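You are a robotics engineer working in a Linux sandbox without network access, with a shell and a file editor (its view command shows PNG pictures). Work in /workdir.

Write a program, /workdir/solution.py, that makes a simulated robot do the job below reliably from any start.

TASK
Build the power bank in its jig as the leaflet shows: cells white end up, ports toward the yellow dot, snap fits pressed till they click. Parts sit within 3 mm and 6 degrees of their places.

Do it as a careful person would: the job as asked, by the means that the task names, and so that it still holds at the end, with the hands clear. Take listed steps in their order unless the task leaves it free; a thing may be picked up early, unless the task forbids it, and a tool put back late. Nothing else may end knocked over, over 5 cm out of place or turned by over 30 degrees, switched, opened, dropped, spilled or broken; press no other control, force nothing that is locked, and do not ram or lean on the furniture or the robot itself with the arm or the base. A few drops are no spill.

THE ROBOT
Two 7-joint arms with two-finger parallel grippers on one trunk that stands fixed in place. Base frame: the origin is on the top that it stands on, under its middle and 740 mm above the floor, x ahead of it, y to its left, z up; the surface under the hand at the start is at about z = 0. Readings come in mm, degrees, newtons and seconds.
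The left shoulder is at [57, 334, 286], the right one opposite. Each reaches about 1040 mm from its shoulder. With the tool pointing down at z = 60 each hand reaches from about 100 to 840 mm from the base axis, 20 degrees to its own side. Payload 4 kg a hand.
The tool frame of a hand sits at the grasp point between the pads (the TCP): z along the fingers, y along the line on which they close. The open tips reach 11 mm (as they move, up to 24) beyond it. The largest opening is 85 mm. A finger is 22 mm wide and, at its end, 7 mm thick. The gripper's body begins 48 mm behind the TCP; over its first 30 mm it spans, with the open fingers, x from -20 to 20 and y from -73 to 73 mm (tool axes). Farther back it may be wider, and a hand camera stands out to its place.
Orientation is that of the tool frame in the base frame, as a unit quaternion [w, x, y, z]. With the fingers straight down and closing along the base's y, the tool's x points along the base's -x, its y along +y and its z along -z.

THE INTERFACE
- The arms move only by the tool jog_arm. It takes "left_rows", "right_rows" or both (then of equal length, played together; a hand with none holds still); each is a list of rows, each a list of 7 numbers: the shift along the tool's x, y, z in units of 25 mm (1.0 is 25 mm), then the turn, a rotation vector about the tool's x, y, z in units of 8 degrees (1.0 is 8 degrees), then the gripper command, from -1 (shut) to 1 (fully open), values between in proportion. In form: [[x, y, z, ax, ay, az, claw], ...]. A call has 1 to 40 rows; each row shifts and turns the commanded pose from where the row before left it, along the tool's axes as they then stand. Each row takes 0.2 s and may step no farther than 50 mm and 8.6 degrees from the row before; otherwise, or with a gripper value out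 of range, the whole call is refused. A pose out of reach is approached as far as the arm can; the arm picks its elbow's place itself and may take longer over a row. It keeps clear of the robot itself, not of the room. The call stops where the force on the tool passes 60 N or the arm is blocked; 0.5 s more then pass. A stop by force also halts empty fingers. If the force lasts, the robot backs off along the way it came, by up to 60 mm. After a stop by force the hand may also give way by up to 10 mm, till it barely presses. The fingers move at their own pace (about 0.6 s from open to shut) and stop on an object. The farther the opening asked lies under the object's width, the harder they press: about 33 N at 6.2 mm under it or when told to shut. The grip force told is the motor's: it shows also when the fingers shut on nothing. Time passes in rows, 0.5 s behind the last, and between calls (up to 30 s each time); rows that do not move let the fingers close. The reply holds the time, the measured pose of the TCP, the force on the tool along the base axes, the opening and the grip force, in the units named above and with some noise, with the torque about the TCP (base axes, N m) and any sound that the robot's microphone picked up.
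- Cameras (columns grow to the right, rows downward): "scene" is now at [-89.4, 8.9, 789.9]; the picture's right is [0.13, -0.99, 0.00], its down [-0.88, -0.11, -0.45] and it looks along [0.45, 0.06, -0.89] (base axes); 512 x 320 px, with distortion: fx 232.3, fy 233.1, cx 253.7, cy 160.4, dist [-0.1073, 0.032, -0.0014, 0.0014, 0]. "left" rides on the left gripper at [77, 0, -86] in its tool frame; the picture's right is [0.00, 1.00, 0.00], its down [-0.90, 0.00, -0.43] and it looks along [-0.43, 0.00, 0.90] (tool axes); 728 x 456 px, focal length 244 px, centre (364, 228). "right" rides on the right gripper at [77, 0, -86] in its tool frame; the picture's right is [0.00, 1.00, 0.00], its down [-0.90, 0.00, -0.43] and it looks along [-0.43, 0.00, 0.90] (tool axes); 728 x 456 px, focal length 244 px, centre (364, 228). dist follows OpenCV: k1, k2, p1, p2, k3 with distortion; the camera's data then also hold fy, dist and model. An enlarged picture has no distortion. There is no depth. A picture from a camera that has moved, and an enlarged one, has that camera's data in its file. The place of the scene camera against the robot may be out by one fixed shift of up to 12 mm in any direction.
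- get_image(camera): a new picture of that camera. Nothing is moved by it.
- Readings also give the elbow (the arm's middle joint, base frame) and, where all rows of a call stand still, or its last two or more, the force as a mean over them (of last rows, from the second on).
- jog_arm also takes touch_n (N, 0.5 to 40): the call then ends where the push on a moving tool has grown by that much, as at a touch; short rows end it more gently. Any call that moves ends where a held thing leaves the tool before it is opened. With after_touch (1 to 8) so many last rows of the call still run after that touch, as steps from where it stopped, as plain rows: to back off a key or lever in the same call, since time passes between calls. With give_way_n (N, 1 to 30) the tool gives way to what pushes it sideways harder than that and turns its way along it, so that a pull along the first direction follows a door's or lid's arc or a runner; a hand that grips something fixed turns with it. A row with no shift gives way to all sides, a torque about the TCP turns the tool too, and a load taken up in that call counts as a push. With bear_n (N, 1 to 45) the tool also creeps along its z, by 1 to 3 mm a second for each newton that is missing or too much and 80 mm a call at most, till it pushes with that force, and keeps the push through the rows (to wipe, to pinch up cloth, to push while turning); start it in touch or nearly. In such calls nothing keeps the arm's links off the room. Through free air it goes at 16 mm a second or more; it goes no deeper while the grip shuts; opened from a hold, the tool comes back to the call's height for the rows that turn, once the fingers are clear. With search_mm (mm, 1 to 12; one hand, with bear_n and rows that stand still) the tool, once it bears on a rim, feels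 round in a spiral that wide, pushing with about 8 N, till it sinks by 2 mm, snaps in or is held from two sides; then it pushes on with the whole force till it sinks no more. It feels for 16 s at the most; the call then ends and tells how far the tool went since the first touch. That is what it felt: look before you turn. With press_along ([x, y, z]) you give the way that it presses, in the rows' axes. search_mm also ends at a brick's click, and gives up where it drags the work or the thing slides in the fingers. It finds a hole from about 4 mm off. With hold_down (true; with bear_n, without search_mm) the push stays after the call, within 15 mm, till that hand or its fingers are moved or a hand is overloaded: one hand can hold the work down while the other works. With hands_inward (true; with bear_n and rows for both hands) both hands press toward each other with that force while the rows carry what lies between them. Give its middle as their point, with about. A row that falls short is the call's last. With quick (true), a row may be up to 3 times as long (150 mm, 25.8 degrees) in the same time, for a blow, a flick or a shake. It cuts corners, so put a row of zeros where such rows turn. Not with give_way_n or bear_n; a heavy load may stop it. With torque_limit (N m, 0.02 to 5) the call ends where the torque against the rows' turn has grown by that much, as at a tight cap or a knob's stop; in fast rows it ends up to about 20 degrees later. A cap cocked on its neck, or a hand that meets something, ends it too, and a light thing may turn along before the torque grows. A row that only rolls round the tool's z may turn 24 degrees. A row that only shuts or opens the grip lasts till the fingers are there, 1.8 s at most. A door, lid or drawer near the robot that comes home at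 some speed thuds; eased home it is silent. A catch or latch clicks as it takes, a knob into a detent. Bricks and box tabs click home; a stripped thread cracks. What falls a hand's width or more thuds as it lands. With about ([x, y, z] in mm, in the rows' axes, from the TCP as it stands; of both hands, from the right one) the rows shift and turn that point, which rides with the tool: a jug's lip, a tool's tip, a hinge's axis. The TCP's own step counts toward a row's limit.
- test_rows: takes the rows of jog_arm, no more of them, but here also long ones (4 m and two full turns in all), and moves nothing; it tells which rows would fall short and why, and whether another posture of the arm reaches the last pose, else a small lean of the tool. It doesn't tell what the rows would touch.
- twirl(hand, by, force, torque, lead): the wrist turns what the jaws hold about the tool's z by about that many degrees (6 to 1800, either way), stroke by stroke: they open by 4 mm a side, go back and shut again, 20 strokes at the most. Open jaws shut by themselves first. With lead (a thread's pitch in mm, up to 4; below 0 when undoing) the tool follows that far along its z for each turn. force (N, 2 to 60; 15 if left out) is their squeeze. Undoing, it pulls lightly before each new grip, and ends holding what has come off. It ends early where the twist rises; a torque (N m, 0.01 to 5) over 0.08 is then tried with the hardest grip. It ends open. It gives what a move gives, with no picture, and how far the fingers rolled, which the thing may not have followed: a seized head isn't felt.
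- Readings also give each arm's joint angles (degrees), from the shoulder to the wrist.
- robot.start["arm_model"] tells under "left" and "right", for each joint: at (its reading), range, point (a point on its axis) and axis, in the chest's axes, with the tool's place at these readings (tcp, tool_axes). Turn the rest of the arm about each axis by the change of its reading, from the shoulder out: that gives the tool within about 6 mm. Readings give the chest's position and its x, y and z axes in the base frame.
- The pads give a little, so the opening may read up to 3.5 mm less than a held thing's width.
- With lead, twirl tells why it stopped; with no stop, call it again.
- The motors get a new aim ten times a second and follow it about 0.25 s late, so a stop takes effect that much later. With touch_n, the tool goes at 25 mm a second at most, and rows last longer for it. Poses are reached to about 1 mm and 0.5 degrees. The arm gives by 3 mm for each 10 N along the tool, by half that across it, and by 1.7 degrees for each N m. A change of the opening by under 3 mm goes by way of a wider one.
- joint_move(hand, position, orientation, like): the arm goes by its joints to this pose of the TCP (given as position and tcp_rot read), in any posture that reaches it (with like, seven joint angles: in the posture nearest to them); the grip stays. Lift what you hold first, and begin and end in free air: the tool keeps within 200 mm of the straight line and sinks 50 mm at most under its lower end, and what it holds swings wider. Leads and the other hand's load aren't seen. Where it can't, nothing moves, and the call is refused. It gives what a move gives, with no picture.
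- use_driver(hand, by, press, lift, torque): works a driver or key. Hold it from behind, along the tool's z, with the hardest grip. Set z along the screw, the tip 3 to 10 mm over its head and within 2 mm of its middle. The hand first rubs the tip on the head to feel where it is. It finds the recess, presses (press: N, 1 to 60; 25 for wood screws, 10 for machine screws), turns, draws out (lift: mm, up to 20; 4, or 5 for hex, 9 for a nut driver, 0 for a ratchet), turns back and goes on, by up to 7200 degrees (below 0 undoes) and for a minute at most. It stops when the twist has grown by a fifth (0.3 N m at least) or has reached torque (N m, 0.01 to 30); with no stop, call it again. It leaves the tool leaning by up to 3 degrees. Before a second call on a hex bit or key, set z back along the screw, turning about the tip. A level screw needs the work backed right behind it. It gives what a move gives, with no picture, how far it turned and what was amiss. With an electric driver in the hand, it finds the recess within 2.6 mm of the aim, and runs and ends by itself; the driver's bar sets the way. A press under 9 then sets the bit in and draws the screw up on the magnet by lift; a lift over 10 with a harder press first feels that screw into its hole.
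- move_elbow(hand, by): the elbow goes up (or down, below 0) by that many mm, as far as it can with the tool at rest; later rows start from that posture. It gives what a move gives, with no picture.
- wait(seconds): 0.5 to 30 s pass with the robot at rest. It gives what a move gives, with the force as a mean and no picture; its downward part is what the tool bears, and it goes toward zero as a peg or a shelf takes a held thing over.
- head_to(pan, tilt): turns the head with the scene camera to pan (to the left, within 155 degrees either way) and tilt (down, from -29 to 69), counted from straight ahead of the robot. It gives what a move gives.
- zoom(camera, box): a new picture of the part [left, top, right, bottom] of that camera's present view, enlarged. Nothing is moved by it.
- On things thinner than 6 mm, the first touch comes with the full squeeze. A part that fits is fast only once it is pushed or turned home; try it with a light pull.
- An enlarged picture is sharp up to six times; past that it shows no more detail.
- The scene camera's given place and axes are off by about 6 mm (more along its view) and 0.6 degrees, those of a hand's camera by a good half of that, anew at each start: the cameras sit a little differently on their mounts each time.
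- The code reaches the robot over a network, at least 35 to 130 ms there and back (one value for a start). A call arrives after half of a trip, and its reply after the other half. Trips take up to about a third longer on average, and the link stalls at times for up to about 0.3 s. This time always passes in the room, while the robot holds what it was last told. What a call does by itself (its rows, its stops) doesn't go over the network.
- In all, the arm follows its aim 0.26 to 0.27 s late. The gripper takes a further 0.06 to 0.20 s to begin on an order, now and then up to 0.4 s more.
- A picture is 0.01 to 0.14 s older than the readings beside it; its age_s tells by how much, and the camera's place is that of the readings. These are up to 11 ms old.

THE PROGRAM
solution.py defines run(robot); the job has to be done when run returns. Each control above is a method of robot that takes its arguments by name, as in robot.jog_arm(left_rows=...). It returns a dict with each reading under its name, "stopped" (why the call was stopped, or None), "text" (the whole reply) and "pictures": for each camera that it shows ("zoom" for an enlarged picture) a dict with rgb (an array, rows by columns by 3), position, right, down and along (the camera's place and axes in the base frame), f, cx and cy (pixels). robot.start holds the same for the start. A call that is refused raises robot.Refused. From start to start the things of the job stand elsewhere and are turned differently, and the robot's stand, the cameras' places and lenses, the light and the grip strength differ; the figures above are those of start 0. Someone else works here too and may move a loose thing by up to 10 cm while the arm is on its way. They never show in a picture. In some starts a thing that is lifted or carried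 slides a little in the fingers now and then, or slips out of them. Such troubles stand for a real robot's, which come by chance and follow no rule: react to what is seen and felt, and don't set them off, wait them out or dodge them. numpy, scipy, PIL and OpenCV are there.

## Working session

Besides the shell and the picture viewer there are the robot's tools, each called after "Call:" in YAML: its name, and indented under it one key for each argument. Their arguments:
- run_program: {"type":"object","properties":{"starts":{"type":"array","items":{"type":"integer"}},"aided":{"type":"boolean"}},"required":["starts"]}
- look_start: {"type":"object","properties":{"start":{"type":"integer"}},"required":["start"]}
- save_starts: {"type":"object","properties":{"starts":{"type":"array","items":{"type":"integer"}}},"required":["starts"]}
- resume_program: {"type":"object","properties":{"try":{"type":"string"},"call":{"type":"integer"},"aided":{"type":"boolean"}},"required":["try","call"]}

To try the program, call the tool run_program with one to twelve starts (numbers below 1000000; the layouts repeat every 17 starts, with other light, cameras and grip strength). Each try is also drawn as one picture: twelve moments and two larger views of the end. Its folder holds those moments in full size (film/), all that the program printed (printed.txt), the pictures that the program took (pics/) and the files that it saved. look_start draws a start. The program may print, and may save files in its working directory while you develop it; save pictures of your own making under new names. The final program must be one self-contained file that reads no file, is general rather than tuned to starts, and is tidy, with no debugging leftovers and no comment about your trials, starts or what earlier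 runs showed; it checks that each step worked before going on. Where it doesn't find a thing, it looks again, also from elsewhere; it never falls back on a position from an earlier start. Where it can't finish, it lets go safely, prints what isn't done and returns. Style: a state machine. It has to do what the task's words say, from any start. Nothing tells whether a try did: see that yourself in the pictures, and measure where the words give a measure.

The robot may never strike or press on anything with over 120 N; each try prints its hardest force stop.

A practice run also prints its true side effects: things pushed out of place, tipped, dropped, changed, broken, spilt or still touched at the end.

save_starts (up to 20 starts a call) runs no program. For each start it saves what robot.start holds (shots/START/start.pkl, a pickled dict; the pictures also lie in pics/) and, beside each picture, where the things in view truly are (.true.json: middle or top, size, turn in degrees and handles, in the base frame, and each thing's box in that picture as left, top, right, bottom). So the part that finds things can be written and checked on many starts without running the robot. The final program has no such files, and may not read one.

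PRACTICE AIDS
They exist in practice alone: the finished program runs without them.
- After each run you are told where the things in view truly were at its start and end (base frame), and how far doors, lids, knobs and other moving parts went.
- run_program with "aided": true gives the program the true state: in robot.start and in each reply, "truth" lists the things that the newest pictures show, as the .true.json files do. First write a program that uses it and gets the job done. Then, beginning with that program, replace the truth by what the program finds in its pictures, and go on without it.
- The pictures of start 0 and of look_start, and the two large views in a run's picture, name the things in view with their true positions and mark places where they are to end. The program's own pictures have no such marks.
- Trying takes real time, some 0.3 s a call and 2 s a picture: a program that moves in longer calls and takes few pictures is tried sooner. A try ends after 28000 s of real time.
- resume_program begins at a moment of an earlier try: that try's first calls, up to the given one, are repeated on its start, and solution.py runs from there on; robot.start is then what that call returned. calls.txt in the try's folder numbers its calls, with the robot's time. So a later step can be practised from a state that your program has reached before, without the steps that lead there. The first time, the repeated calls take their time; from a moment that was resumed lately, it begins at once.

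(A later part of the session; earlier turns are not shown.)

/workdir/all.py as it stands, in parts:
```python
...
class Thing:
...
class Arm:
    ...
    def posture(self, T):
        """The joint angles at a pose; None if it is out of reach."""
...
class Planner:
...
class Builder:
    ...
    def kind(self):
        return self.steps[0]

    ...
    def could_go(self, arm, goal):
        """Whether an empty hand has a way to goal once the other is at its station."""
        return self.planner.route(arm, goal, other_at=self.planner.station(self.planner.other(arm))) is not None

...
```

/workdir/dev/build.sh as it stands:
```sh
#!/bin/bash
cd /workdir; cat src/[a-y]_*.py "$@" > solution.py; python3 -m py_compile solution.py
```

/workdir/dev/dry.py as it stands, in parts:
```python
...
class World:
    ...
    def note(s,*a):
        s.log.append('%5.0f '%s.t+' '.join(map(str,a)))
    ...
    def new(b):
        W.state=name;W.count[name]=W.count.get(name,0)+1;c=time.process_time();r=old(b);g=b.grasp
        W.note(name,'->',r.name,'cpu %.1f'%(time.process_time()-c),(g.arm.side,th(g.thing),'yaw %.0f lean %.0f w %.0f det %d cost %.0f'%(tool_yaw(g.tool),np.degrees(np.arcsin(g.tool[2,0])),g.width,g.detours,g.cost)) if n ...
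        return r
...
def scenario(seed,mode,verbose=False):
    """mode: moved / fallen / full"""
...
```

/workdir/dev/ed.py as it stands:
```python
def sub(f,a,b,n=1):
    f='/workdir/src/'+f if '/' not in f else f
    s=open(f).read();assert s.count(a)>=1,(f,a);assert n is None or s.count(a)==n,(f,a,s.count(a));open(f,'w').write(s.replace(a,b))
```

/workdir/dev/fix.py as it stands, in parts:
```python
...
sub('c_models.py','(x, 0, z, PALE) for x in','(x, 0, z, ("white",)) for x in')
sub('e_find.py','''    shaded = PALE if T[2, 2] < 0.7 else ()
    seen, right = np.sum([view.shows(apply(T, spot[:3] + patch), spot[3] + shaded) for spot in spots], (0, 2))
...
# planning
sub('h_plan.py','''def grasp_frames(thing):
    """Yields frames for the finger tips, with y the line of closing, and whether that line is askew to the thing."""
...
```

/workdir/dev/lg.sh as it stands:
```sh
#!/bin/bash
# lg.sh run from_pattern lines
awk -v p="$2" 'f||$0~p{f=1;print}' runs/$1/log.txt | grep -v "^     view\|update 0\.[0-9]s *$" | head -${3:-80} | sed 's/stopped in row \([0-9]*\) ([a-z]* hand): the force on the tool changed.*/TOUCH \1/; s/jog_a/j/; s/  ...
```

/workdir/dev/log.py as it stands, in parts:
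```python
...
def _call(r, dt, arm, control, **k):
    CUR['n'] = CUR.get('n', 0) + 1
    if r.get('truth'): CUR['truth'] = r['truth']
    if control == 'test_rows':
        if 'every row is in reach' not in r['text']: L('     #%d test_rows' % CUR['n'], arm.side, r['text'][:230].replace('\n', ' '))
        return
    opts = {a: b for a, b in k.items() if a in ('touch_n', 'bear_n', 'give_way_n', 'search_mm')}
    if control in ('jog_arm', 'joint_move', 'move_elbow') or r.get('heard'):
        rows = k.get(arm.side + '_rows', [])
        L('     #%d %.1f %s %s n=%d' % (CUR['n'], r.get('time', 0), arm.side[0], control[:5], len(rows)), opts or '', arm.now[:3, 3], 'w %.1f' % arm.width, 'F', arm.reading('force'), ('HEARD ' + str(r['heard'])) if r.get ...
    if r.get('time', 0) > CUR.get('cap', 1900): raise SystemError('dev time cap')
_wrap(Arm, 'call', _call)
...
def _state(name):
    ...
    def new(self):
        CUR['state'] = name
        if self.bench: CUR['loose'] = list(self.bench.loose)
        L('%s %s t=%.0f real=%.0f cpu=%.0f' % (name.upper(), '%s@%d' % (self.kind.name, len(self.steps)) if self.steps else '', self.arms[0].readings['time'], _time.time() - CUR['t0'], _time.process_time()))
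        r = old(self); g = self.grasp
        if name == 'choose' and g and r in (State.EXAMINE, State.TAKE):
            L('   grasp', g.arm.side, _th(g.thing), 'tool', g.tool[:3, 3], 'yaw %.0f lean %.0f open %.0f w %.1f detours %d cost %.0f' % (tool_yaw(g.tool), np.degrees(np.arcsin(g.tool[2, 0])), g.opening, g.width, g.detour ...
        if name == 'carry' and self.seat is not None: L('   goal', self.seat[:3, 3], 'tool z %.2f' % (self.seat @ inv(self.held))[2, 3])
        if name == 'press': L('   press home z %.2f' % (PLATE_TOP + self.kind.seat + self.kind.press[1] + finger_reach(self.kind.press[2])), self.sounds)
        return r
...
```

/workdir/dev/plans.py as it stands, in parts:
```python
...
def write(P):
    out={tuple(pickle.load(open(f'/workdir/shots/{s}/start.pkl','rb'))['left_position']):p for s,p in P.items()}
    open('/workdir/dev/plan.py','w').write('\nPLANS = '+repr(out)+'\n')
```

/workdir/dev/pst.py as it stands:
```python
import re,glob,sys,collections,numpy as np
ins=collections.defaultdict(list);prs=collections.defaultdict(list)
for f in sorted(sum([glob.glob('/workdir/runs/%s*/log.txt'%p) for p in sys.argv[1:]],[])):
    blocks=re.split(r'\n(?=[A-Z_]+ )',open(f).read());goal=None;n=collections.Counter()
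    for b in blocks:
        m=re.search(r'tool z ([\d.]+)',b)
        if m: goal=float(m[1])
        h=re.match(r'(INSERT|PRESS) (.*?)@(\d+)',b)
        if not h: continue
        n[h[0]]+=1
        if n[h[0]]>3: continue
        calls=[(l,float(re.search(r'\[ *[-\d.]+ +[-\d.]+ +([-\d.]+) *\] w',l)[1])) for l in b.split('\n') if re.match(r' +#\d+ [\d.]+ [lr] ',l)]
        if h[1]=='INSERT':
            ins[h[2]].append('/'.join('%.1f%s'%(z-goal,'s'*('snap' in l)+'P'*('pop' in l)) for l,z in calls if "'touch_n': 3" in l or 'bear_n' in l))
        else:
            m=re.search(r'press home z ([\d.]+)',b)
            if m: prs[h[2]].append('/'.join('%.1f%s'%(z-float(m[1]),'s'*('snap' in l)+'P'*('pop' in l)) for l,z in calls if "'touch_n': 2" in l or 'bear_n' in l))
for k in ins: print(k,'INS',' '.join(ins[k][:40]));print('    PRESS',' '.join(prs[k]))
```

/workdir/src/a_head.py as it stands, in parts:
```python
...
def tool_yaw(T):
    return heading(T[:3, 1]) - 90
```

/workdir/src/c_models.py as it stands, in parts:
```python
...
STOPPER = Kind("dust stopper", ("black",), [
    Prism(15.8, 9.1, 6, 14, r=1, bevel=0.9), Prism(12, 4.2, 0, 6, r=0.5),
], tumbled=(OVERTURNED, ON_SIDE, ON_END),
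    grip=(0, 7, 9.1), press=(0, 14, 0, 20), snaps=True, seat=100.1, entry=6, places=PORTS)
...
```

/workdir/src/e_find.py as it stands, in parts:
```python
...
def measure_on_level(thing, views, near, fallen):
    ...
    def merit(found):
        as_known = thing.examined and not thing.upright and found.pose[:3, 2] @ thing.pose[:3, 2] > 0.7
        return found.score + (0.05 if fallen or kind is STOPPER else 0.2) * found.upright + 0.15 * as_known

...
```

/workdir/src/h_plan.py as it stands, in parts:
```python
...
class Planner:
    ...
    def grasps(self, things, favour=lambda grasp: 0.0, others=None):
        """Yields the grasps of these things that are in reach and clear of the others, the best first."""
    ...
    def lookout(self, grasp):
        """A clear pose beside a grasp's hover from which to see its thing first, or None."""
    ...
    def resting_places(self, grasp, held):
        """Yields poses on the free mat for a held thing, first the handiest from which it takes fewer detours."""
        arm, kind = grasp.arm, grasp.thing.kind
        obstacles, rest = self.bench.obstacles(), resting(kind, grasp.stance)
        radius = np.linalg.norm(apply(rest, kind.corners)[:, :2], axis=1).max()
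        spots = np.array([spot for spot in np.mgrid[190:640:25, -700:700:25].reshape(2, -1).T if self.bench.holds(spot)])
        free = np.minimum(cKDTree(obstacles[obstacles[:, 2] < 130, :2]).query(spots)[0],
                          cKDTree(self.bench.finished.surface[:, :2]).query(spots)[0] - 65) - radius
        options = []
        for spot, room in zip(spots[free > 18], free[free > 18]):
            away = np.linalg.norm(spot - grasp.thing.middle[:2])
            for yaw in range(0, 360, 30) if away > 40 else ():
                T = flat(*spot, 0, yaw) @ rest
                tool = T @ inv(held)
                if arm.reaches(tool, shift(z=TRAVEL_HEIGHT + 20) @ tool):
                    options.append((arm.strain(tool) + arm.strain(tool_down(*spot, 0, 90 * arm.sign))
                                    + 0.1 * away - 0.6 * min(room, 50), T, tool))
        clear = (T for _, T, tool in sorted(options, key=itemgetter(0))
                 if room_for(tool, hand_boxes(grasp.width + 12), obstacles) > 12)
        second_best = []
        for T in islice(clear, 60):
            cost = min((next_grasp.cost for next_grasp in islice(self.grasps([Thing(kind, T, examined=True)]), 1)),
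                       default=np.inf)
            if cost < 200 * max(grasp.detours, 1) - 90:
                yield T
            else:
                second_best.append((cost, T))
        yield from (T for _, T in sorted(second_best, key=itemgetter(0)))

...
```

```bash
cd /workdir/dev; python3 - <<'E'
from ed import *
sub('e_find.py','''        return found.score + (0.05 if fallen or kind is STOPPER else 0.2) * found.upright + 0.15 * as_known''','''        return found.score + (0.05 * kind.small if fallen or kind is STOPPER else 0.2) * found.upright + 0.15 * as_known''')
E
cat > x.py <<'E'
import dry
from dry import *
import dry as D
old=Planner.lookout
def lk(s,g):
    r=old(s,g);b=D.W.b
    D.W.note('   lookout',g.arm.side,'lean %.0f yaw %.0f cost %.0f'%(np.degrees(np.arcsin(g.tool[2,0])),tool_yaw(g.tool),g.cost),None if r is None else (r[:3,3].round(),g.arm.posture(r).round(),b.could_go(g.arm,r)));return r
Planner.lookout=lk
w=scenario(150,'fallen',True);sys.stdout.write('\n'.join(w.log[:32])+'\n')
E
timeout 500 python3 x.py | cut -c1-200
```

```text
    0 layout 14 jig [ 380. -120.    8.] cell [ 477. -159.    9.] yaw 18 tilt 90 near [('leaflet', 9)]
    0    lookout left lean -0 yaw 17 cost 437 (array([ 463., -116.,  133.]), array([ 48.,  48.,   0.,  65.,   0.,  67., 115.]), True)
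    5 choose -> EXAMINE cpu 0.8 ('left', 'cell [ 476. -159.    9.] yaw 17 tilt 90', 'yaw 17 lean -0 w 18 det 2 cost 437')
    7 examine -> CHOOSE cpu 0.1 
    7 choose -> TAKE cpu 0.1 ('left', 'cell [ 477. -159.    9.] yaw 18 tilt 90', 'yaw 18 lean -0 w 18 det 2 cost 393')
   13 take -> CARRY cpu 0.2 
   13 carry -> DETOUR cpu 0.0 
   28 lies cell [566. 200.   9.] yaw 150 tilt 90
   31 detour -> CHOOSE cpu 2.3 
   31    lookout right lean 50 yaw -210 cost 290 None
   31    lookout left lean -0 yaw -210 cost 391 (array([542., 161., 133.]), array([19., 37.,  0., 88.,  0., 55., 11.]), True)
   33 choose -> EXAMINE cpu 0.3 ('left', 'cell [565. 200.   9.] yaw 150 tilt 90', 'yaw -210 lean -0 w 18 det 2 cost 391')
   35 examine -> CHOOSE cpu 0.1 
   35    lookout right lean 50 yaw -209 cost 287 (array([461., 207.,  89.]), array([  73.,   71.,    0.,   45.,   49.,   83., -118.]), False)
   35 choose -> TAKE cpu 1.8 ('left', 'cell [566. 200.   9.] yaw 151 tilt 90', 'yaw -209 lean -0 w 18 det 2 cost 348')
   41 take -> CARRY cpu 0.2 
   41 carry -> DETOUR cpu 0.0 
   49 lies cell [540. 250.   9.] yaw 179 tilt 90
   52 detour -> CHOOSE cpu 2.0 
   52    lookout right lean 50 yaw -180 cost 294 (array([445., 205.,  89.]), array([  75.,   56.,    0.,   83.,   70.,   52., -126.]), False)
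   52    lookout left lean -0 yaw -180 cost 390 (array([540., 205., 133.]), array([ 15.,  35.,   0.,  91.,   0.,  53., -15.]), True)
   53 choose -> EXAMINE cpu 2.1 ('left', 'cell [540. 250.   9.] yaw 180 tilt 90', 'yaw -180 lean -0 w 18 det 2 cost 390')
   56 examine -> CHOOSE cpu 0.1 
   56    lookout right lean 50 yaw -181 cost 291 (array([443., 206.,  89.]), array([  75.,   56.,    0.,   82.,   69.,   53., -126.]), False)
   56 choose -> TAKE cpu 2.1 ('left', 'cell [539. 249.   9.] yaw 179 tilt 90', 'yaw -181 lean -0 w 18 det 2 cost 347')
   62 take -> CARRY cpu 0.1 
   62 carry -> DETOUR cpu 0.0 
   70 lies cell [566. 200.   9.] yaw 150 tilt 90
   72 detour -> CHOOSE cpu 2.0 
   72    lookout right lean 50 yaw -210 cost 290 None
   72    lookout left lean -0 yaw -30 cost 409 (array([588., 239., 133.]), array([  10.,   40.,    0.,   82.,    0.,   58., -160.]), True)
   83 choose -> EXAMINE cpu 0.9 ('left', 'cell [565. 200.   9.] yaw 150 tilt 90', 'yaw -30 lean -0 w 18 det 2 cost 409')
```

```bash
cd /workdir/dev; python3 - <<'E'
from ed import *
sub('h_plan.py','''            cost = min((next_grasp.cost for next_grasp in islice(self.grasps([Thing(kind, T, examined=True)]), 1)),
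                       default=np.inf)
''','''            later = self.grasps([Thing(kind, T, examined=True)], lambda later: -100 * later.detours * (later.arm is not arm))
            cost = next((later.cost for later in islice(later, 3) if self.lookout(later) is not None), np.inf)
''')
s=open('/workdir/src/h_plan.py').read()
s=s.replace('''            later = self.grasps([Thing(kind, T, examined=True)], lambda later: -100 * later.detours * (later.arm is not arm))
            cost = next((later.cost for later in islice(later, 3) if self.lookout(later) is not None), np.inf)
''','''            grasps = self.grasps([Thing(kind, T, examined=True)], lambda new: -100 * new.detours * (new.arm is not arm))
            cost = next((new.cost for new in islice(grasps, 3) if self.lookout(new) is not None), np.inf)
''');open('/workdir/src/h_plan.py','w').write(s)
E
(timeout 560 python3 dry.py fallen "[150,109,130,121,113,185,178,186,189,155]" > /tmp/a.txt &  timeout 560 python3 dry.py "fallen:[0,1,8,12]" "range(200,216)" > /tmp/b.txt; wait); cat /tmp/a.txt /tmp/b.txt | cut -c1-170
```

```text
150 ok cell [ 477. -159.    9.] yaw 18 tilt 90 t=101 cpu=17 ex 3 det 2 ho 0 se 0 tr 0 
109 ok cell [ 361. -214.   33.] yaw -20 tilt 180 t=178 cpu=37 ex 5 det 4 ho 0 se 0 tr 0 
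130 ok button [ 335. -222.    6.] yaw 45 tilt 90 t=99 cpu=33 ex 3 det 2 ho 0 se 0 tr 0 ['hand-mat']
121 ok bottom cap [136. 220.   7.] yaw 74 tilt 180 t=99 cpu=20 ex 2 det 1 ho 1 se 0 tr 0 
113 FAIL cell [ 347. -280.    9.] yaw 135 tilt 90 t=190 cpu=35 ex 1 det 0 ho 0 se 21 tr 0 
185 FAIL cell [327. -43.   9.] yaw -75 tilt 90 t=171 cpu=44 ex 1 det 0 ho 0 se 21 tr 0 
178 ok torch reflector [276.  51.   6.] yaw -102 tilt 180 t=132 cpu=45 ex 4 det 3 ho 0 se 0 tr 0 ['hand-mat']
186 ok torch lens [ 267. -111.    8.] yaw -162 tilt 90 t=104 cpu=37 ex 3 det 2 ho 0 se 0 tr 0 ['hand-mat']
189 ok dust stopper [129. 111.   8.] yaw 77 tilt 90 t=131 cpu=66 ex 4 det 3 ho 0 se 0 tr 0 
155 ok cell [264.  44.   9.] yaw 133 tilt 90 t=135 cpu=40 ex 4 det 3 ho 0 se 0 tr 0 
200 ok red cell holder [303. 155.  12.] yaw -64 tilt 90 t=95 cpu=9 ex 2 det 1 ho 1 se 0 tr 0 
201 ok red cell holder [356.  41.   9.] yaw 18 tilt 0 t=37 cpu=3 ex 1 det 0 ho 0 se 0 tr 0 
202 ok bottom cap [482.  52.  14.] yaw -128 tilt 90 t=119 cpu=22 ex 3 det 2 ho 1 se 0 tr 0 
203 ok bottom cap [302. 111.  14.] yaw -85 tilt 90 t=115 cpu=21 ex 3 det 2 ho 1 se 0 tr 0 
204 ok top cap [254.  25.   5.] yaw -20 tilt 0 t=33 cpu=2 ex 1 det 0 ho 0 se 0 tr 0 
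205 ok bottom cap [132.  78.  14.] yaw 103 tilt 90 t=121 cpu=37 ex 3 det 2 ho 1 se 0 tr 0 
206 ok red cell holder [260. 236.   9.] yaw 36 tilt 180 t=103 cpu=11 ex 2 det 1 ho 1 se 0 tr 0 
207 ok bottom cap [233. 166.   7.] yaw 128 tilt 159 t=94 cpu=34 ex 2 det 1 ho 1 se 0 tr 0 
208 ok black cell holder [448. -28.  11.] yaw 87 tilt 90 t=87 cpu=17 ex 2 det 1 ho 1 se 0 tr 0 
209 ok top cap [437. -45.   5.] yaw -104 tilt 0 t=46 cpu=5 ex 1 det 0 ho 0 se 0 tr 0 
210 FAIL top cap [431. -73.  14.] yaw -93 tilt 90 t=179 cpu=57 ex 1 det 0 ho 0 se 21 tr 0 
211 ok top cap [ 447. -173.   14.] yaw 83 tilt 90 t=98 cpu=8 ex 2 det 1 ho 1 se 0 tr 0 
212 ok bottom cap [349. 134.   7.] yaw 129 tilt 159 t=128 cpu=19 ex 3 det 2 ho 1 se 0 tr 0 
213 ok bottom cap [276. 354.  14.] yaw -33 tilt 90 t=133 cpu=17 ex 4 det 2 ho 1 se 0 tr 0 
214 ok bottom cap [ 266. -171.   14.] yaw 176 tilt 90 t=123 cpu=47 ex 3 det 2 ho 1 se 0 tr 0 
215 ok red cell holder [ 201. -183.    9.] yaw 36 tilt 159 t=93 cpu=13 ex 2 det 1 ho 1 se 0 tr 0 
```

```bash
cd /workdir; cp -r src dev/src_v6; sed -i "s/CUR.get('cap', 1900)/CUR.get('cap', 2200)/; s/self.kind.press\[1\]/self.kind.press[1]/" dev/log.py; dev/build.sh dev/log.py; python3 -c "import solution"; rm -f log.txt
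```

```text
(no output)
```

Call:
run_program:
  starts: [100,101,102,103,104,105,106,107]

```text
start 100: the program ran to its end; ended at 1468 s after 853 calls; force stops 0; side effects: none; picture: runs/028_start100/film.png
truly, at the start (base frame, mm): purple cell middle [497.0, 408.0, 33.0], turned -154.0 degrees; purple cell middle [654.0, 289.0, 33.0], turned -150.0 degrees; purple cell middle [294.0, 211.0, 33.0], turned 24.0 degrees; purple cell middle [508.0, 244.0, 33.0], turned -51.0 degrees; purple cell middle [430.0, 107.0, 33.0], turned 176.0 degrees; purple cell middle [473.0, 89.0, 33.0], turned -106.0 degrees; red cell holder middle [317.0, 293.0, 9.0], turned -179.0 degrees; white bottom cap middle [98.0, 52.0, 7.0], turned 109.0 degrees; black cell holder middle [297.0, 75.0, 13.0], turned -60.0 degrees; charge board middle [447.0, -59.0, 17.0], turned -143.0 degrees; torch reflector middle [186.0, 24.0, 6.0], turned -179.0 degrees; teal sleeve middle [454.0, -313.0, 46.0], turned 146.0 degrees; white top cap middle [443.0, -70.0, 5.0], turned -89.0 degrees; orange button middle [559.0, -220.0, 5.0], turned -35.0 degrees; yellow torch lens middle [216.0, -65.0, 5.0], turned 176.0 degrees; dust stopper middle [416.0, -168.0, 7.0], turned -142.0 degrees
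truly, at the end (base frame, mm): purple cell middle [380.0, -1.0, 60.0], turned 116.0 degrees; purple cell middle [380.0, 81.0, 60.0], turned 152.0 degrees; purple cell middle [380.0, 60.0, 60.0], turned -21.0 degrees; purple cell middle [380.0, 40.0, 60.0], turned -100.0 degrees; purple cell middle [380.0, 20.0, 60.0], turned 131.0 degrees; purple cell middle [380.0, -21.0, 60.0], turned -150.0 degrees; red cell holder middle [380.0, 30.0, 92.0], turned 90.0 degrees; white bottom cap middle [380.0, 30.0, 19.0], turned 90.0 degrees; black cell holder middle [380.0, 30.0, 35.0], turned -90.0 degrees; charge board middle [380.0, 30.0, 104.0], turned -90.0 degrees; teal sleeve middle [380.0, 30.0, 65.0], turned -90.0 degrees; white top cap middle [380.0, 30.0, 113.0], turned -90.0 degrees; orange button middle [380.0, 22.0, 118.0], turned -34.0 degrees; dust stopper middle [380.0, 72.0, 119.0], turned -90.0 degrees; dust stopper middle [380.0, 50.0, 119.0], turned -90.0 degrees; board holder leaflet middle [429.0, 850.0, 133.0], turned -90.0 degrees
CARRY: stopped (left hand): the held thing left the tool; the commanded pose is now the measured one
TAKE: the fingers did not shut on the cell
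TAKE: the fingers did not shut on the torch reflector
The power bank is built.

start 101: the program ran to its end; ended at 1272 s after 805 calls; force stops 0; side effects: none; picture: runs/028_start101/film.png
truly, at the start (base frame, mm): purple cell middle [402.0, 325.0, 33.0], turned -124.0 degrees; purple cell middle [511.0, 340.0, 33.0], turned 13.0 degrees; purple cell middle [274.0, 245.0, 33.0], turned 51.0 degrees; purple cell middle [460.0, 239.0, 37.0], turned 69.0 degrees; purple cell middle [322.0, 26.0, 33.0], turned -8.0 degrees; purple cell middle [428.0, -92.0, 33.0], turned 131.0 degrees; red cell holder middle [389.0, 210.0, 9.0], turned 70.0 degrees; white bottom cap middle [211.0, 336.0, 7.0], turned 174.0 degrees; black cell holder middle [134.0, 136.0, 13.0], turned -109.0 degrees; charge board middle [354.0, -401.0, 17.0], turned -168.0 degrees; torch reflector middle [457.0, 36.0, 6.0], turned -99.0 degrees; teal sleeve middle [400.0, -207.0, 46.0], turned -149.0 degrees; white top cap middle [375.0, -391.0, 5.0], turned -146.0 degrees; yellow torch lens middle [279.0, -284.0, 5.0], turned 76.0 degrees; dust stopper middle [276.0, 53.0, 7.0], turned 72.0 degrees; power bank leaflet middle [629.0, 45.0, 133.0], turned -89.0 degrees
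truly, at the end (base frame, mm): purple cell middle [380.0, 40.0, 61.0], turned 169.0 degrees; purple cell middle [380.0, 20.0, 61.0], turned -54.0 degrees; purple cell middle [380.0, 61.0, 61.0], turned 51.0 degrees; purple cell middle [380.0, 81.0, 61.0], turned 1.0 degrees; purple cell middle [380.0, 0.0, 61.0], turned 22.0 degrees; purple cell middle [380.0, -21.0, 61.0], turned 176.0 degrees; red cell holder middle [380.0, 30.0, 94.0], turned 90.0 degrees; white bottom cap middle [380.0, 30.0, 20.0], turned 90.0 degrees; charge board middle [380.0, 30.0, 105.0], turned -90.0 degrees; torch reflector middle [380.0, -10.0, 106.0], turned -32.0 degrees; teal sleeve middle [380.0, 30.0, 66.0], turned -90.0 degrees; white top cap middle [540.0, -426.0, 5.0], turned 180.0 degrees; orange button middle [98.0, -186.0, 5.0], turned 137.0 degrees; yellow torch lens middle [279.0, -284.0, 5.0], turned 76.0 degrees; dust stopper middle [276.0, 53.0, 7.0], turned 72.0 degrees; dust stopper middle [202.0, -55.0, 7.0], turned 148.0 degrees
INSERT: the top cap stops 2.5 mm short of its seat
INSERT: the top cap stops 2.5 mm short of its seat
INSERT: the top cap stops 2.7 mm short of its seat
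INSERT: the top cap stops 2.7 mm short of its seat
INSERT: the top cap stops 2.6 mm short of its seat
INSERT: the top cap stops 2.6 mm short of its seat
INSERT: the top cap stops 2.6 mm short of its seat
INSERT: the top cap stops 2.7 mm short of its seat
INSERT: the top cap stops 2.7 mm short of its seat
INSERT: the top cap stops 2.3 mm short of its seat
INSERT: the top cap stops 2.6 mm short of its seat
INSERT: the top cap stops 2.6 mm short of its seat
INSERT: the top cap stops 2.6 mm short of its seat
Not built in: top cap, torch lens, button, dust stopper, dust stopper.

start 102: the program ran to its end; ended at 1074 s after 724 calls; force stops 0; side effects: none; picture: runs/028_start102/film.png
truly, at the start (base frame, mm): purple cell middle [404.0, 247.0, 33.0], turned -111.0 degrees; purple cell middle [404.0, 328.0, 33.0], turned -48.0 degrees; purple cell middle [460.0, 272.0, 37.0], turned 16.0 degrees; purple cell middle [460.0, 239.0, 37.0], turned 69.0 degrees; purple cell middle [460.0, 206.0, 37.0], turned 122.0 degrees; purple cell middle [450.0, -8.0, 33.0], turned -141.0 degrees; red cell holder middle [523.0, 441.0, 9.0], turned -44.0 degrees; white bottom cap middle [138.0, 230.0, 7.0], turned -8.0 degrees; black cell holder middle [236.0, 77.0, 13.0], turned 146.0 degrees; charge board middle [175.0, -253.0, 7.0], turned -16.0 degrees; torch reflector middle [441.0, 110.0, 6.0], turned 176.0 degrees; teal sleeve middle [461.0, -252.0, 46.0], turned -103.0 degrees; white top cap middle [184.0, -63.0, 5.0], turned -120.0 degrees; yellow torch lens middle [387.0, -353.0, 5.0], turned 113.0 degrees; dust stopper middle [383.0, -251.0, 7.0], turned -73.0 degrees; dust stopper middle [482.0, -120.0, 7.0], turned -180.0 degrees
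truly, at the end (base frame, mm): purple cell middle [380.0, 20.0, 61.0], turned -179.0 degrees; purple cell middle [380.0, 0.0, 61.0], turned -116.0 degrees; purple cell middle [380.0, 40.0, 61.0], turned 16.0 degrees; purple cell middle [380.0, 61.0, 61.0], turned 69.0 degrees; purple cell middle [379.0, 81.0, 61.0], turned 77.0 degrees; purple cell middle [380.0, -21.0, 61.0], turned -164.0 degrees; red cell holder middle [380.0, 30.0, 94.0], turned -90.0 degrees; white bottom cap middle [380.0, 30.0, 20.0], turned -90.0 degrees; charge board middle [380.0, 30.0, 105.0], turned -90.0 degrees; torch reflector middle [380.0, -10.0, 106.0], turned 86.0 degrees; teal sleeve middle [380.0, 30.0, 66.0], turned -90.0 degrees; white top cap middle [189.0, -26.0, 5.0], turned -90.0 degrees; orange button middle [309.0, -360.0, 5.0], turned 168.0 degrees; yellow torch lens middle [387.0, -353.0, 5.0], turned 113.0 degrees; dust stopper middle [482.0, -120.0, 7.0], turned -180.0 degrees; board holder leaflet middle [429.0, 850.0, 133.0], turned -90.0 degrees
The bottom cap is not where it was seen.
INSERT: the top cap stops 2.0 mm short of its seat
INSERT: the top cap stops 2.0 mm short of its seat
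INSERT: the top cap stops 2.1 mm short of its seat
INSERT: the top cap stops 2.2 mm short of its seat
INSERT: the top cap stops 2.1 mm short of its seat
INSERT: the top cap stops 1.9 mm short of its seat
INSERT: the top cap stops 2.0 mm short of its seat
INSERT: the top cap stops 2.0 mm short of its seat
INSERT: the top cap stops 2.0 mm short of its seat
INSERT: the top cap stops 2.0 mm short of its seat
INSERT: the top cap stops 1.9 mm short of its seat
INSERT: the top cap stops 2.2 mm short of its seat
Not built in: top cap, torch lens, button, dust stopper, dust stopper.

start 103: the program ran to its end; ended at 1744 s after 941 calls; force stops 0; side effects: none; picture: runs/028_start103/film.png
truly, at the start (base frame, mm): purple cell middle [253.0, 265.0, 33.0], turned -141.0 degrees; purple cell middle [552.0, 283.0, 33.0], turned -66.0 degrees; purple cell middle [460.0, 272.0, 37.0], turned 16.0 degrees; purple cell middle [308.0, 126.0, 33.0], turned 11.0 degrees; purple cell middle [460.0, 206.0, 37.0], turned 122.0 degrees; purple cell middle [434.0, 23.0, 33.0], turned -67.0 degrees; red cell holder middle [342.0, 217.0, 9.0], turned 85.0 degrees; white bottom cap middle [149.0, 133.0, 7.0], turned -28.0 degrees; black cell holder middle [421.0, 401.0, 13.0], turned 13.0 degrees; charge board middle [225.0, 21.0, 7.0], turned -15.0 degrees; torch reflector middle [275.0, -46.0, 6.0], turned -59.0 degrees; teal sleeve middle [498.0, -255.0, 46.0], turned 169.0 degrees; white top cap middle [185.0, -113.0, 5.0], turned 20.0 degrees; yellow torch lens middle [365.0, -375.0, 5.0], turned 25.0 degrees; dust stopper middle [329.0, 9.0, 7.0], turned 44.0 degrees; dust stopper middle [303.0, -230.0, 7.0], turned -7.0 degrees
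truly, at the end (base frame, mm): purple cell middle [380.0, 40.0, 60.0], turned -66.0 degrees; purple cell middle [380.0, -1.0, 60.0], turned -28.0 degrees; purple cell middle [380.0, 81.0, 60.0], turned -28.0 degrees; purple cell middle [380.0, 20.0, 60.0], turned 77.0 degrees; purple cell middle [380.0, -21.0, 60.0], turned -104.0 degrees; red cell holder middle [380.0, 30.0, 92.0], turned 90.0 degrees; black cell holder middle [380.0, 30.0, 35.0], turned -90.0 degrees; charge board middle [380.0, 30.0, 104.0], turned -90.0 degrees; torch reflector middle [380.0, -10.0, 104.0], turned -36.0 degrees; teal sleeve middle [380.0, 30.0, 65.0], turned -90.0 degrees; white top cap middle [380.0, 30.0, 113.0], turned -90.0 degrees; dust stopper middle [380.0, 50.0, 119.0], turned 90.0 degrees; dust stopper middle [380.0, 72.0, 119.0], turned -90.0 degrees; board holder leaflet middle [429.0, 850.0, 133.0], turned -90.0 degrees; jaw block middle [190.0, 667.0, 9.0], turned -84.0 degrees
CARRY: stopped (left hand): the held thing left the tool; the commanded pose is now the measured one
The cell is not where it was seen.
The power bank is built.

start 104: the program ran to its end; ended at 1470 s after 890 calls; force stops 0; side effects: none; picture: runs/028_start104/film.png
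truly, at the start (base frame, mm): purple cell middle [479.0, 370.0, 33.0], turned -18.0 degrees; purple cell middle [153.0, 346.0, 33.0], turned 128.0 degrees; purple cell middle [505.0, 331.0, 33.0], turned -26.0 degrees; purple cell middle [410.0, 289.0, 37.0], turned 69.0 degrees; purple cell middle [277.0, 250.0, 33.0], turned 50.0 degrees; purple cell middle [270.0, 47.0, 33.0], turned 61.0 degrees; red cell holder middle [236.0, 424.0, 9.0], turned -26.0 degrees; white bottom cap middle [149.0, 228.0, 7.0], turned 153.0 degrees; black cell holder middle [221.0, 112.0, 13.0], turned 17.0 degrees; charge board middle [316.0, -179.0, 7.0], turned -106.0 degrees; teal sleeve middle [398.0, -128.0, 46.0], turned -111.0 degrees; white top cap middle [332.0, -305.0, 5.0], turned 134.0 degrees; yellow torch lens middle [451.0, -35.0, 5.0], turned 47.0 degrees; dust stopper middle [382.0, 13.0, 5.0], turned -100.0 degrees; power bank leaflet middle [584.0, 80.0, 133.0], turned -90.0 degrees
truly, at the end (base frame, mm): purple cell middle [330.0, 49.0, 60.0], turned -86.0 degrees; purple cell middle [330.0, 70.0, 60.0], turned -26.0 degrees; purple cell middle [330.0, 90.0, 60.0], turned 4.0 degrees; purple cell middle [330.0, 111.0, 60.0], turned 52.0 degrees; purple cell middle [330.0, 29.0, 60.0], turned 61.0 degrees; red cell holder middle [330.0, 80.0, 92.0], turned -90.0 degrees; white bottom cap middle [330.0, 80.0, 19.0], turned 90.0 degrees; black cell holder middle [330.0, 80.0, 35.0], turned 90.0 degrees; charge board middle [330.0, 80.0, 104.0], turned -90.0 degrees; teal sleeve middle [330.0, 80.0, 65.0], turned -90.0 degrees; white top cap middle [330.0, 80.0, 113.0], turned -90.0 degrees; yellow torch lens middle [330.0, 40.0, 118.0], turned 92.0 degrees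; dust stopper middle [330.0, 122.0, 119.0], turned 90.0 degrees; dust stopper middle [330.0, 100.0, 119.0], turned -90.0 degrees; board holder leaflet middle [379.0, 900.0, 133.0], turned -90.0 degrees; jaw block middle [140.0, 717.0, 9.0], turned -84.0 degrees
INSERT: the cell stops 16.9 mm short of its seat
CARRY: stopped (right hand): the held thing left the tool; the commanded pose is now the measured one
DETOUR: stopped in row 1 (left hand): the held thing left the tool; the commanded pose is now the measured one
The power bank is built.

start 105: the program ran to its end; ended at 1333 s after 776 calls; force stops 0; side effects: none; picture: runs/028_start105/film.png
truly, at the start (base frame, mm): purple cell middle [578.0, 460.0, 33.0], turned 108.0 degrees; purple cell middle [460.0, 404.0, 37.0], turned -37.0 degrees; purple cell middle [460.0, 372.0, 37.0], turned 16.0 degrees; purple cell middle [460.0, 339.0, 37.0], turned 69.0 degrees; purple cell middle [109.0, 162.0, 33.0], turned -82.0 degrees; purple cell middle [315.0, 180.0, 33.0], turned 83.0 degrees; red cell holder middle [296.0, 444.0, 9.0], turned 118.0 degrees; white bottom cap middle [173.0, 220.0, 7.0], turned -80.0 degrees; black cell holder middle [474.0, 144.0, 13.0], turned 129.0 degrees; charge board middle [195.0, -55.0, 13.0], turned -164.0 degrees; torch reflector middle [462.0, 59.0, 6.0], turned 6.0 degrees; teal sleeve middle [196.0, 62.0, 46.0], turned -135.0 degrees; white top cap middle [339.0, -227.0, 5.0], turned 92.0 degrees; orange button middle [285.0, 144.0, 5.0], turned 165.0 degrees; yellow torch lens middle [405.0, -109.0, 5.0], turned -124.0 degrees; dust stopper middle [456.0, -2.0, 7.0], turned -83.0 degrees
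truly, at the end (base frame, mm): purple cell middle [380.0, 79.0, 60.0], turned 17.0 degrees; purple cell middle [380.0, 99.0, 60.0], turned -82.0 degrees; purple cell middle [380.0, 181.0, 60.0], turned -51.0 degrees; purple cell middle [380.0, 119.0, 60.0], turned 24.0 degrees; purple cell middle [380.0, 140.0, 60.0], turned 39.0 degrees; red cell holder middle [380.0, 130.0, 92.0], turned 90.0 degrees; white bottom cap middle [380.0, 130.0, 19.0], turned -90.0 degrees; black cell holder middle [380.0, 130.0, 35.0], turned 90.0 degrees; charge board middle [380.0, 130.0, 104.0], turned -90.0 degrees; torch reflector middle [380.0, 90.0, 104.0], turned -75.0 degrees; teal sleeve middle [380.0, 130.0, 65.0], turned -90.0 degrees; white top cap middle [380.0, 130.0, 113.0], turned -90.0 degrees; orange button middle [380.0, 122.0, 118.0], turned 165.0 degrees; yellow torch lens middle [380.0, 90.0, 118.0], turned -146.0 degrees; dust stopper middle [380.0, 172.0, 119.0], turned -90.0 degrees; dust stopper middle [380.0, 150.0, 119.0], turned -90.0 degrees
TAKE: the fingers met something at the cell
TAKE: the fingers met something at the cell
The torch reflector is not where it was seen.
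The torch reflector is not where it was seen.
DETOUR: joint_move was refused: it found no way there; nothing moved
DETOUR: joint_move was refused: it found no way there; nothing moved
The power bank is built.

start 106: the program ran to its end; ended at 986 s after 614 calls; force stops 0; side effects: none; picture: runs/028_start106/film.png
truly, at the start (base frame, mm): purple cell middle [529.0, 258.0, 33.0], turned -72.0 degrees; purple cell middle [519.0, 208.0, 33.0], turned -162.0 degrees; purple cell middle [396.0, 224.0, 33.0], turned -108.0 degrees; purple cell middle [339.0, 166.0, 33.0], turned -123.0 degrees; purple cell middle [416.0, 183.0, 33.0], turned -130.0 degrees; purple cell middle [433.0, -106.0, 33.0], turned -159.0 degrees; red cell holder middle [293.0, 46.0, 9.0], turned 177.0 degrees; white bottom cap middle [243.0, -46.0, 7.0], turned -24.0 degrees; black cell holder middle [407.0, 338.0, 13.0], turned -148.0 degrees; charge board middle [356.0, -272.0, 15.0], turned 143.0 degrees; torch reflector middle [422.0, -396.0, 6.0], turned 77.0 degrees; teal sleeve middle [462.0, -206.0, 46.0], turned -76.0 degrees; white top cap middle [366.0, -401.0, 5.0], turned -92.0 degrees; orange button middle [418.0, -357.0, 5.0], turned 115.0 degrees; yellow torch lens middle [266.0, -204.0, 5.0], turned -145.0 degrees; dust stopper middle [561.0, -310.0, 7.0], turned -73.0 degrees
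truly, at the end (base frame, mm): purple cell middle [380.0, -101.0, 60.0], turned -140.0 degrees; purple cell middle [380.0, -121.0, 60.0], turned 175.0 degrees; purple cell middle [380.0, -60.0, 60.0], turned -154.0 degrees; purple cell middle [380.0, -39.0, 60.0], turned -169.0 degrees; purple cell middle [380.0, -81.0, 60.0], turned -174.0 degrees; purple cell middle [380.0, -19.0, 60.0], turned 134.0 degrees; red cell holder middle [380.0, -70.0, 92.0], turned 90.0 degrees; white bottom cap middle [380.0, -70.0, 19.0], turned -90.0 degrees; black cell holder middle [380.0, -70.0, 35.0], turned 90.0 degrees; charge board middle [380.0, -70.0, 104.0], turned -90.0 degrees; torch reflector middle [380.0, -110.0, 104.0], turned 122.0 degrees; teal sleeve middle [380.0, -70.0, 65.0], turned -90.0 degrees; white top cap middle [380.0, -70.0, 113.0], turned -90.0 degrees; orange button middle [380.0, -78.0, 118.0], turned -177.0 degrees; yellow torch lens middle [380.0, -110.0, 118.0], turned -145.0 degrees; dust stopper middle [380.0, -50.0, 119.0], turned 90.0 degrees
INSERT: the charge board stops 6.1 mm short of its seat
The power bank is built.

start 107: the program ran to its end; ended at 953 s after 575 calls; force stops 0; side effects: none; picture: runs/028_start107/film.png
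truly, at the start (base frame, mm): purple cell middle [352.0, 363.0, 33.0], turned 35.0 degrees; purple cell middle [526.0, 332.0, 33.0], turned 125.0 degrees; purple cell middle [402.0, 310.0, 33.0], turned -12.0 degrees; purple cell middle [460.0, 239.0, 37.0], turned 69.0 degrees; purple cell middle [400.0, 207.0, 33.0], turned 174.0 degrees; purple cell middle [273.0, 17.0, 33.0], turned -14.0 degrees; red cell holder middle [211.0, 100.0, 9.0], turned -79.0 degrees; white bottom cap middle [139.0, 240.0, 7.0], turned -164.0 degrees; black cell holder middle [350.0, 170.0, 13.0], turned -180.0 degrees; charge board middle [108.0, 52.0, 7.0], turned 79.0 degrees; torch reflector middle [317.0, -187.0, 6.0], turned -176.0 degrees; teal sleeve middle [431.0, -163.0, 46.0], turned 18.0 degrees; white top cap middle [356.0, -329.0, 5.0], turned -169.0 degrees; orange button middle [236.0, -73.0, 5.0], turned -163.0 degrees; yellow torch lens middle [450.0, -12.0, 5.0], turned 141.0 degrees; dust stopper middle [494.0, 40.0, 7.0], turned 178.0 degrees
truly, at the end (base frame, mm): purple cell middle [380.0, 60.0, 60.0], turned -32.0 degrees; purple cell middle [380.0, -22.0, 60.0], turned 58.0 degrees; purple cell middle [380.0, 40.0, 60.0], turned 100.0 degrees; purple cell middle [380.0, 81.0, 60.0], turned 2.0 degrees; purple cell middle [380.0, 19.0, 60.0], turned 129.0 degrees; black cell holder middle [380.0, 30.0, 35.0], turned -90.0 degrees; charge board middle [380.0, 30.0, 104.0], turned -90.0 degrees; teal sleeve middle [380.0, 30.0, 65.0], turned 90.0 degrees; white top cap middle [380.0, 30.0, 113.0], turned -90.0 degrees; orange button middle [380.0, 22.0, 118.0], turned -141.0 degrees; yellow torch lens middle [380.0, -10.0, 118.0], turned -84.0 degrees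; dust stopper middle [380.0, 50.0, 119.0], turned -90.0 degrees; dust stopper middle [380.0, 72.0, 119.0], turned -90.0 degrees; board holder leaflet middle [429.0, 850.0, 133.0], turned -90.0 degrees; jaw block middle [190.0, 667.0, 9.0], turned -84.0 degrees
TAKE: the fingers met something at the black cell holder
The power bank is built.
```

```bash
cd /workdir; python3 dev/pst.py 028; dev/lg.sh 028_start101 "^INSERT bottom" 22 170;  dev/lg.sh 028_start102 "^INSERT bottom" 22 170; dev/lg.sh 028_start100 "^INSERT bottom" 22 170
```

```text
bottom cap INS 3.5/0.4 3.5/0.3 4.0/0.4 0.9 0.1 1.6/1.2 0.6 4.5/0.5
    PRESS 1.4/-0.4s 1.4/-0.4s 1.4/-0.3s 1.5/-0.3s 1.5/-0.4s 1.5/-0.4s
black cell holder INS -0.1s 1.4s 2.1/0.8s 0.0s 1.3 -0.0s -0.4s 1.1
    PRESS 1.0/-0.2s 1.2/-0.2s
cell INS 0.0 -0.0 0.1 17.2/-0.0 6.4/0.1 0.1 17.5/0.4 1.6 1.1 18.7/1.2 1.8/1.7 1.0 1.1 18.5/1.1 1.2 18.9/1.1 18.5/1.0 19.0/1.2 0.1 0.5 0.1 0.2 1.0 0.0 -0.3 0.0 -0.0 -0.2 0.2 17.2/17.2 17.4/9.3 0.1 0.0 0.1 0.2 0.5 17.2/0.0 -0.1 0.9 0.3
    PRESS 
red cell holder INS 0.1 0.8 0.7 -0.1 -1.1 -0.5 -0.2 0.4
    PRESS 0.0/-0.1 1.2/1.1 1.2/1.1 0.0/-0.1 -0.1/-0.2 0.0/-0.1 0.0/-0.1 0.0/-0.1
charge board INS 0.0s 1.0s 1.3s 0.4s -0.2s 0.1s 6.0/5.8 5.8/1.0s 0.6s
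    PRESS 
torch reflector INS 0.2s 1.1s 1.6s 0.3s 0.7s -0.3s -0.2s 0.4s
    PRESS 
sleeve INS -1.1s 0.8s 1.8/0.7s 1.1 -0.8s -0.2s 0.0s -0.7s
    PRESS 0.9/-0.9s
top cap INS 1.2 2.5/2.3 2.8/2.4 2.8/2.6 2.0/1.9 2.0/1.8 2.1/1.9 1.5 0.8 1.1 1.3 1.3
    PRESS 1.5/0.2s 2.6 1.3/0.1s 1.7/0.2s 1.6/0.3s 1.4/0.1s 1.6/0.3s
torch lens INS 0.3s -0.1s 0.0 0.2s 0.6 0.1s
    PRESS 0.0s/-0.3 0.2s/-0.3
button INS -0.3s 0.4s 0.5s 0.0 0.2 -0.2s
    PRESS 0.1s/-0.1 0.0s/-0.2
dust stopper INS -0.0s 0.0s 0.2s 0.1s 0.7s 0.6s 1.2s 0.0s 6.4/0.8s 2.2/2.1 0.4s 5.7/0.1s
    PRESS 0.2s/0.2
INSERT bottom cap@17 t=187
 #91 190.4 l j n=1 [380.9 23.8 70.3] w 27.8 F [ 0.4 0.1 -0.2] 
 #92 191.3 l joint n=0 [379.6 23.7 70. ] w 27.8 F [ 0.1 -0.1 0.5] ('Q', [55, 51, 0, 81, 17, 74, 26])
 #93 192.9 l j n=5 {'t': 4} [379.9 23.6 48.6] w 27.8 F [ 0. -0.6 -0.2] 
 #94 194.8 l j n=11 {'t': 3} [380.4 24. 44.2] w 27.8 F [-1. 1.3 1.3] TOUCH 6
 #95 196.9 l j n=8 {'bear_n': 7} [380.2 24.9 41. ] w 27.8 F [-0.2 -3.2 6.5] 
 #96 197.8 l joint n=0 [380.1 24.9 41.1] w 27.8 F [ 0.4 -0.5 0.2] ('Q', [55, 54, 0, 81, 18, 71, 25])
 #97 199.0 l j n=2 [380.1 24.9 41. ] w 37.7 F [-0.2 0.2 0.5] HEARD snap 
 #98 199.8 l j n=1 [380.8 25.4 58.4] w 37.7 F [-0.3 0.3 1.3] 
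ADVANCE bottom cap@17 t=200
CHOOSE black cell holder@16 t=200
 #99 203.0 l j n=2 [380.4 24.3 130.3] w 37.7 F [ 0.2 -0.8 0.2] 
 #100 204.7 l joint n=0 [452.1 116.2 132.8] w 37.7 F [ 0.7 0.5 -0.1] ('Q', [37, 43, -2, 81, 15, 77, 44])
 #101 209.0 l joint n=0 [419.1 514.9 340. ] w 37.7 F [ 0.2 0.2 -0.2] ('Q', [-25, 14, 2, 85, 0, 83, 117])
 #102 210.1 l joint n=0 [406.5 530.2 339.4] w 37.7 F [-0.1 -0.2 1.2] ('Q', [-28, 12, 3, 86, -1, 81, 121])
 #103 211.3 r j n=1 [ 435.8 -467.1 339.7] w 34.8 F [-0.3 0.6 -0.2] 
 #104 212.5 r joint n=0 [ 456.2 -425.8 333.8] w 34.8 F [-0.3 0.5 -0.4] ('Q', [-15, 14, -2, 86, 1, 81, 102])
 #105 218.6 r joint n=0 [178.1 123.3 145.6] w 34.8 F [ 0.6 0.1 -0.8] ('Q', [74, 31, -2, 96, 1, 53, -4])
 #107 219.5 r j n=1 [178.5 122.7 138.6] w 34.8 F [ 0.2 -0.7 0.5] 
 grasp right black cell holder [135.8 137. 12.5] yaw 72.0 s 0.96 tool [135.77 136.96 27.11] yaw -108 lean -0 open 35 w 22.9 detours 0 cost 164
EXAMINE black cell holder@16 t=220
 #110 222.2 r j n=3 [136.3 137.3 89. ] w 34.8 F [ 0.5 -0.2 -0.1] 
INSERT bottom cap@17 t=168
 #77 171.8 l j n=1 [380. 21.4 70.1] w 27.7 F [ 0.4 0.4 -0.7] 
 #78 173.4 l j n=5 {'t': 4} [379.5 22.5 48.2] w 27.7 F [ 0. -0.1 -0.1] 
 #79 175.0 l j n=11 {'t': 3} [379.8 22.6 44.4] w 27.7 F [0.2 0.6 0.8] TOUCH 5
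 #80 177.2 l j n=8 {'bear_n': 7} [379.9 24.2 40.8] w 27.7 F [-0.2 -3.9 5.7] 
 #81 178.0 l joint n=0 [379.9 24.1 40.9] w 27.7 F [ 0.3 -0.1 0. ] ('Q', [55, 54, 0, 81, 18, 71, 25])
 #82 179.4 l j n=2 [379.9 24.2 40.9] w 37.7 F [ 0.4 -0.2 0. ] HEARD snap 
 #83 180.1 l j n=1 [379.7 24.5 58.3] w 37.7 F [ 0.3 0.8 -0.5] 
ADVANCE bottom cap@17 t=180
CHOOSE black cell holder@16 t=180
 #84 183.6 l j n=2 [379.6 23.4 130.5] w 34.9 F [ 0.4 0.2 -0.2] 
 #85 187.2 l joint n=0 [210.3 39.5 139.2] w 34.9 F [0.4 0.3 0. ] ('Q', [62, 17, 0, 122, 0, 40, -28])
 grasp left black cell holder [235.6 77. 12.5] yaw 145.5 s 0.96 tool [235.57 76.95 27.11] yaw -214 lean -0 open 35 w 22.9 detours 0 cost 3
EXAMINE black cell holder@16 t=187
 #89 189.9 l j n=3 [236.5 76.6 88.7] w 34.9 F [-0.4 0.5 -0.8] 
 measure case 11 black cell holder [235.6 77. 12.5] yaw 145.5 s 0.96 -> black cell holder [236.3 76.9 12.5] yaw 145.7 s 0.92 5.0s 
CHOOSE black cell holder@16 t=191
 grasp left black cell holder [236.3 76.9 12.5] yaw 145.7 s 0.92 tool [236.27 76.91 27.11] yaw -214 lean -0 open 35 w 22.9 detours 0 cost -35
TAKE black cell holder@16 t=191
 #92 196.3 l j n=1 [237.5 76.3 89.1] w 34.9 F [0.5 0.3 0. ] 
 #93 197.4 l j n=2 [236.3 76.9 56.5] w 34.9 F [-0.3 -0.7 -0.3] 
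 #94 200.0 l j n=10 {'t': 5} [236.1 77.5 26.7] w 34.9 F [-0.5 0.5 0. ] 
INSERT bottom cap@17 t=191
 #89 194.6 l j n=1 [380. -8.6 68.5] w 27.7 F [ 0.4 -1. -0.3] 
 #90 196.3 l j n=5 {'t': 4} [380. -10. 47.8] w 27.7 F [ 0.3 -0.3 0.2] 
 #91 197.2 l joint n=0 [380.7 -7.9 48.2] w 27.7 F [ 0.2 0.2 -0.4] ('Q', [56, 56, 0, 75, 16, 76, 25])
 #92 198.9 l j n=11 {'t': 3} [379.8 -7.4 43.7] w 27.7 F [ 0.6 -0.3 0.5] TOUCH 6
 #93 201.2 l j n=8 {'bear_n': 7} [380.1 -6.8 40.6] w 27.7 F [-0.4 -4. 5.8] 
 #94 202.1 l joint n=0 [380.1 -6.9 40.7] w 27.7 F [-0.7 0.3 0.7] ('Q', [56, 56, 0, 75, 17, 74, 25])
 #95 203.6 l j n=2 [380.1 -6.9 40.6] w 36.6 F [ 0.2 0.1 -1. ] 
 #96 204.4 l j n=1 [380.9 -6. 57.7] w 36.6 F [ 0.2 -0.5 0.2] 
PRESS bottom cap@17 t=204
 #97 205.9 l j n=2 [380.9 -6.1 57.6] w 0.0 F [ 0.3 0.4 -0.4] 
 #98 207.3 l j n=4 [378.5 30.1 50. ] w 0.0 F [-0.3 -0.1 0.5] 
 #99 208.2 l joint n=0 [380. 30.3 51.5] w 0.0 F [-1. 0.3 -0.2] ('Q', [36, 38, -10, 107, 11, 36, 37])
 #100 210.9 l j n=16 {'t': 2} [379.9 31.1 47.2] w 0.0 F [-0.1 -0.7 0.5] TOUCH 10
 #101 212.8 l j n=6 {'bear_n': 24} [379.7 30.9 45.4] w 0.0 F [-1.9 1.4 24.3] HEARD snap 
 #102 213.7 l joint n=0 [379.9 31. 51.4] w 0.0 F [-0.5 0.5 0.5] ('Q', [36, 38, -10, 108, 11, 35, 37])
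 press home z 45.80 ['snap']
ADVANCE bottom cap@17 t=214
CHOOSE black cell holder@16 t=214
 #103 217.1 l j n=2 [380.7 30.5 127. ] w 34.9 F [-0.4 0.4 0.3] 
 #104 219.6 l joint n=0 [258.2 53.9 139.1] w 34.9 F [-0.4 0.5 0.8] ('Q', [52, 18, -3, 120, 2, 41, 4])
 grasp left black cell holder [297.9 75.7 12.5] yaw 120.0 s 0.93 tool [297.86 75.71 27.11] yaw -240 lean -0 open 35 w 22.9 detours 0 cost -3
```

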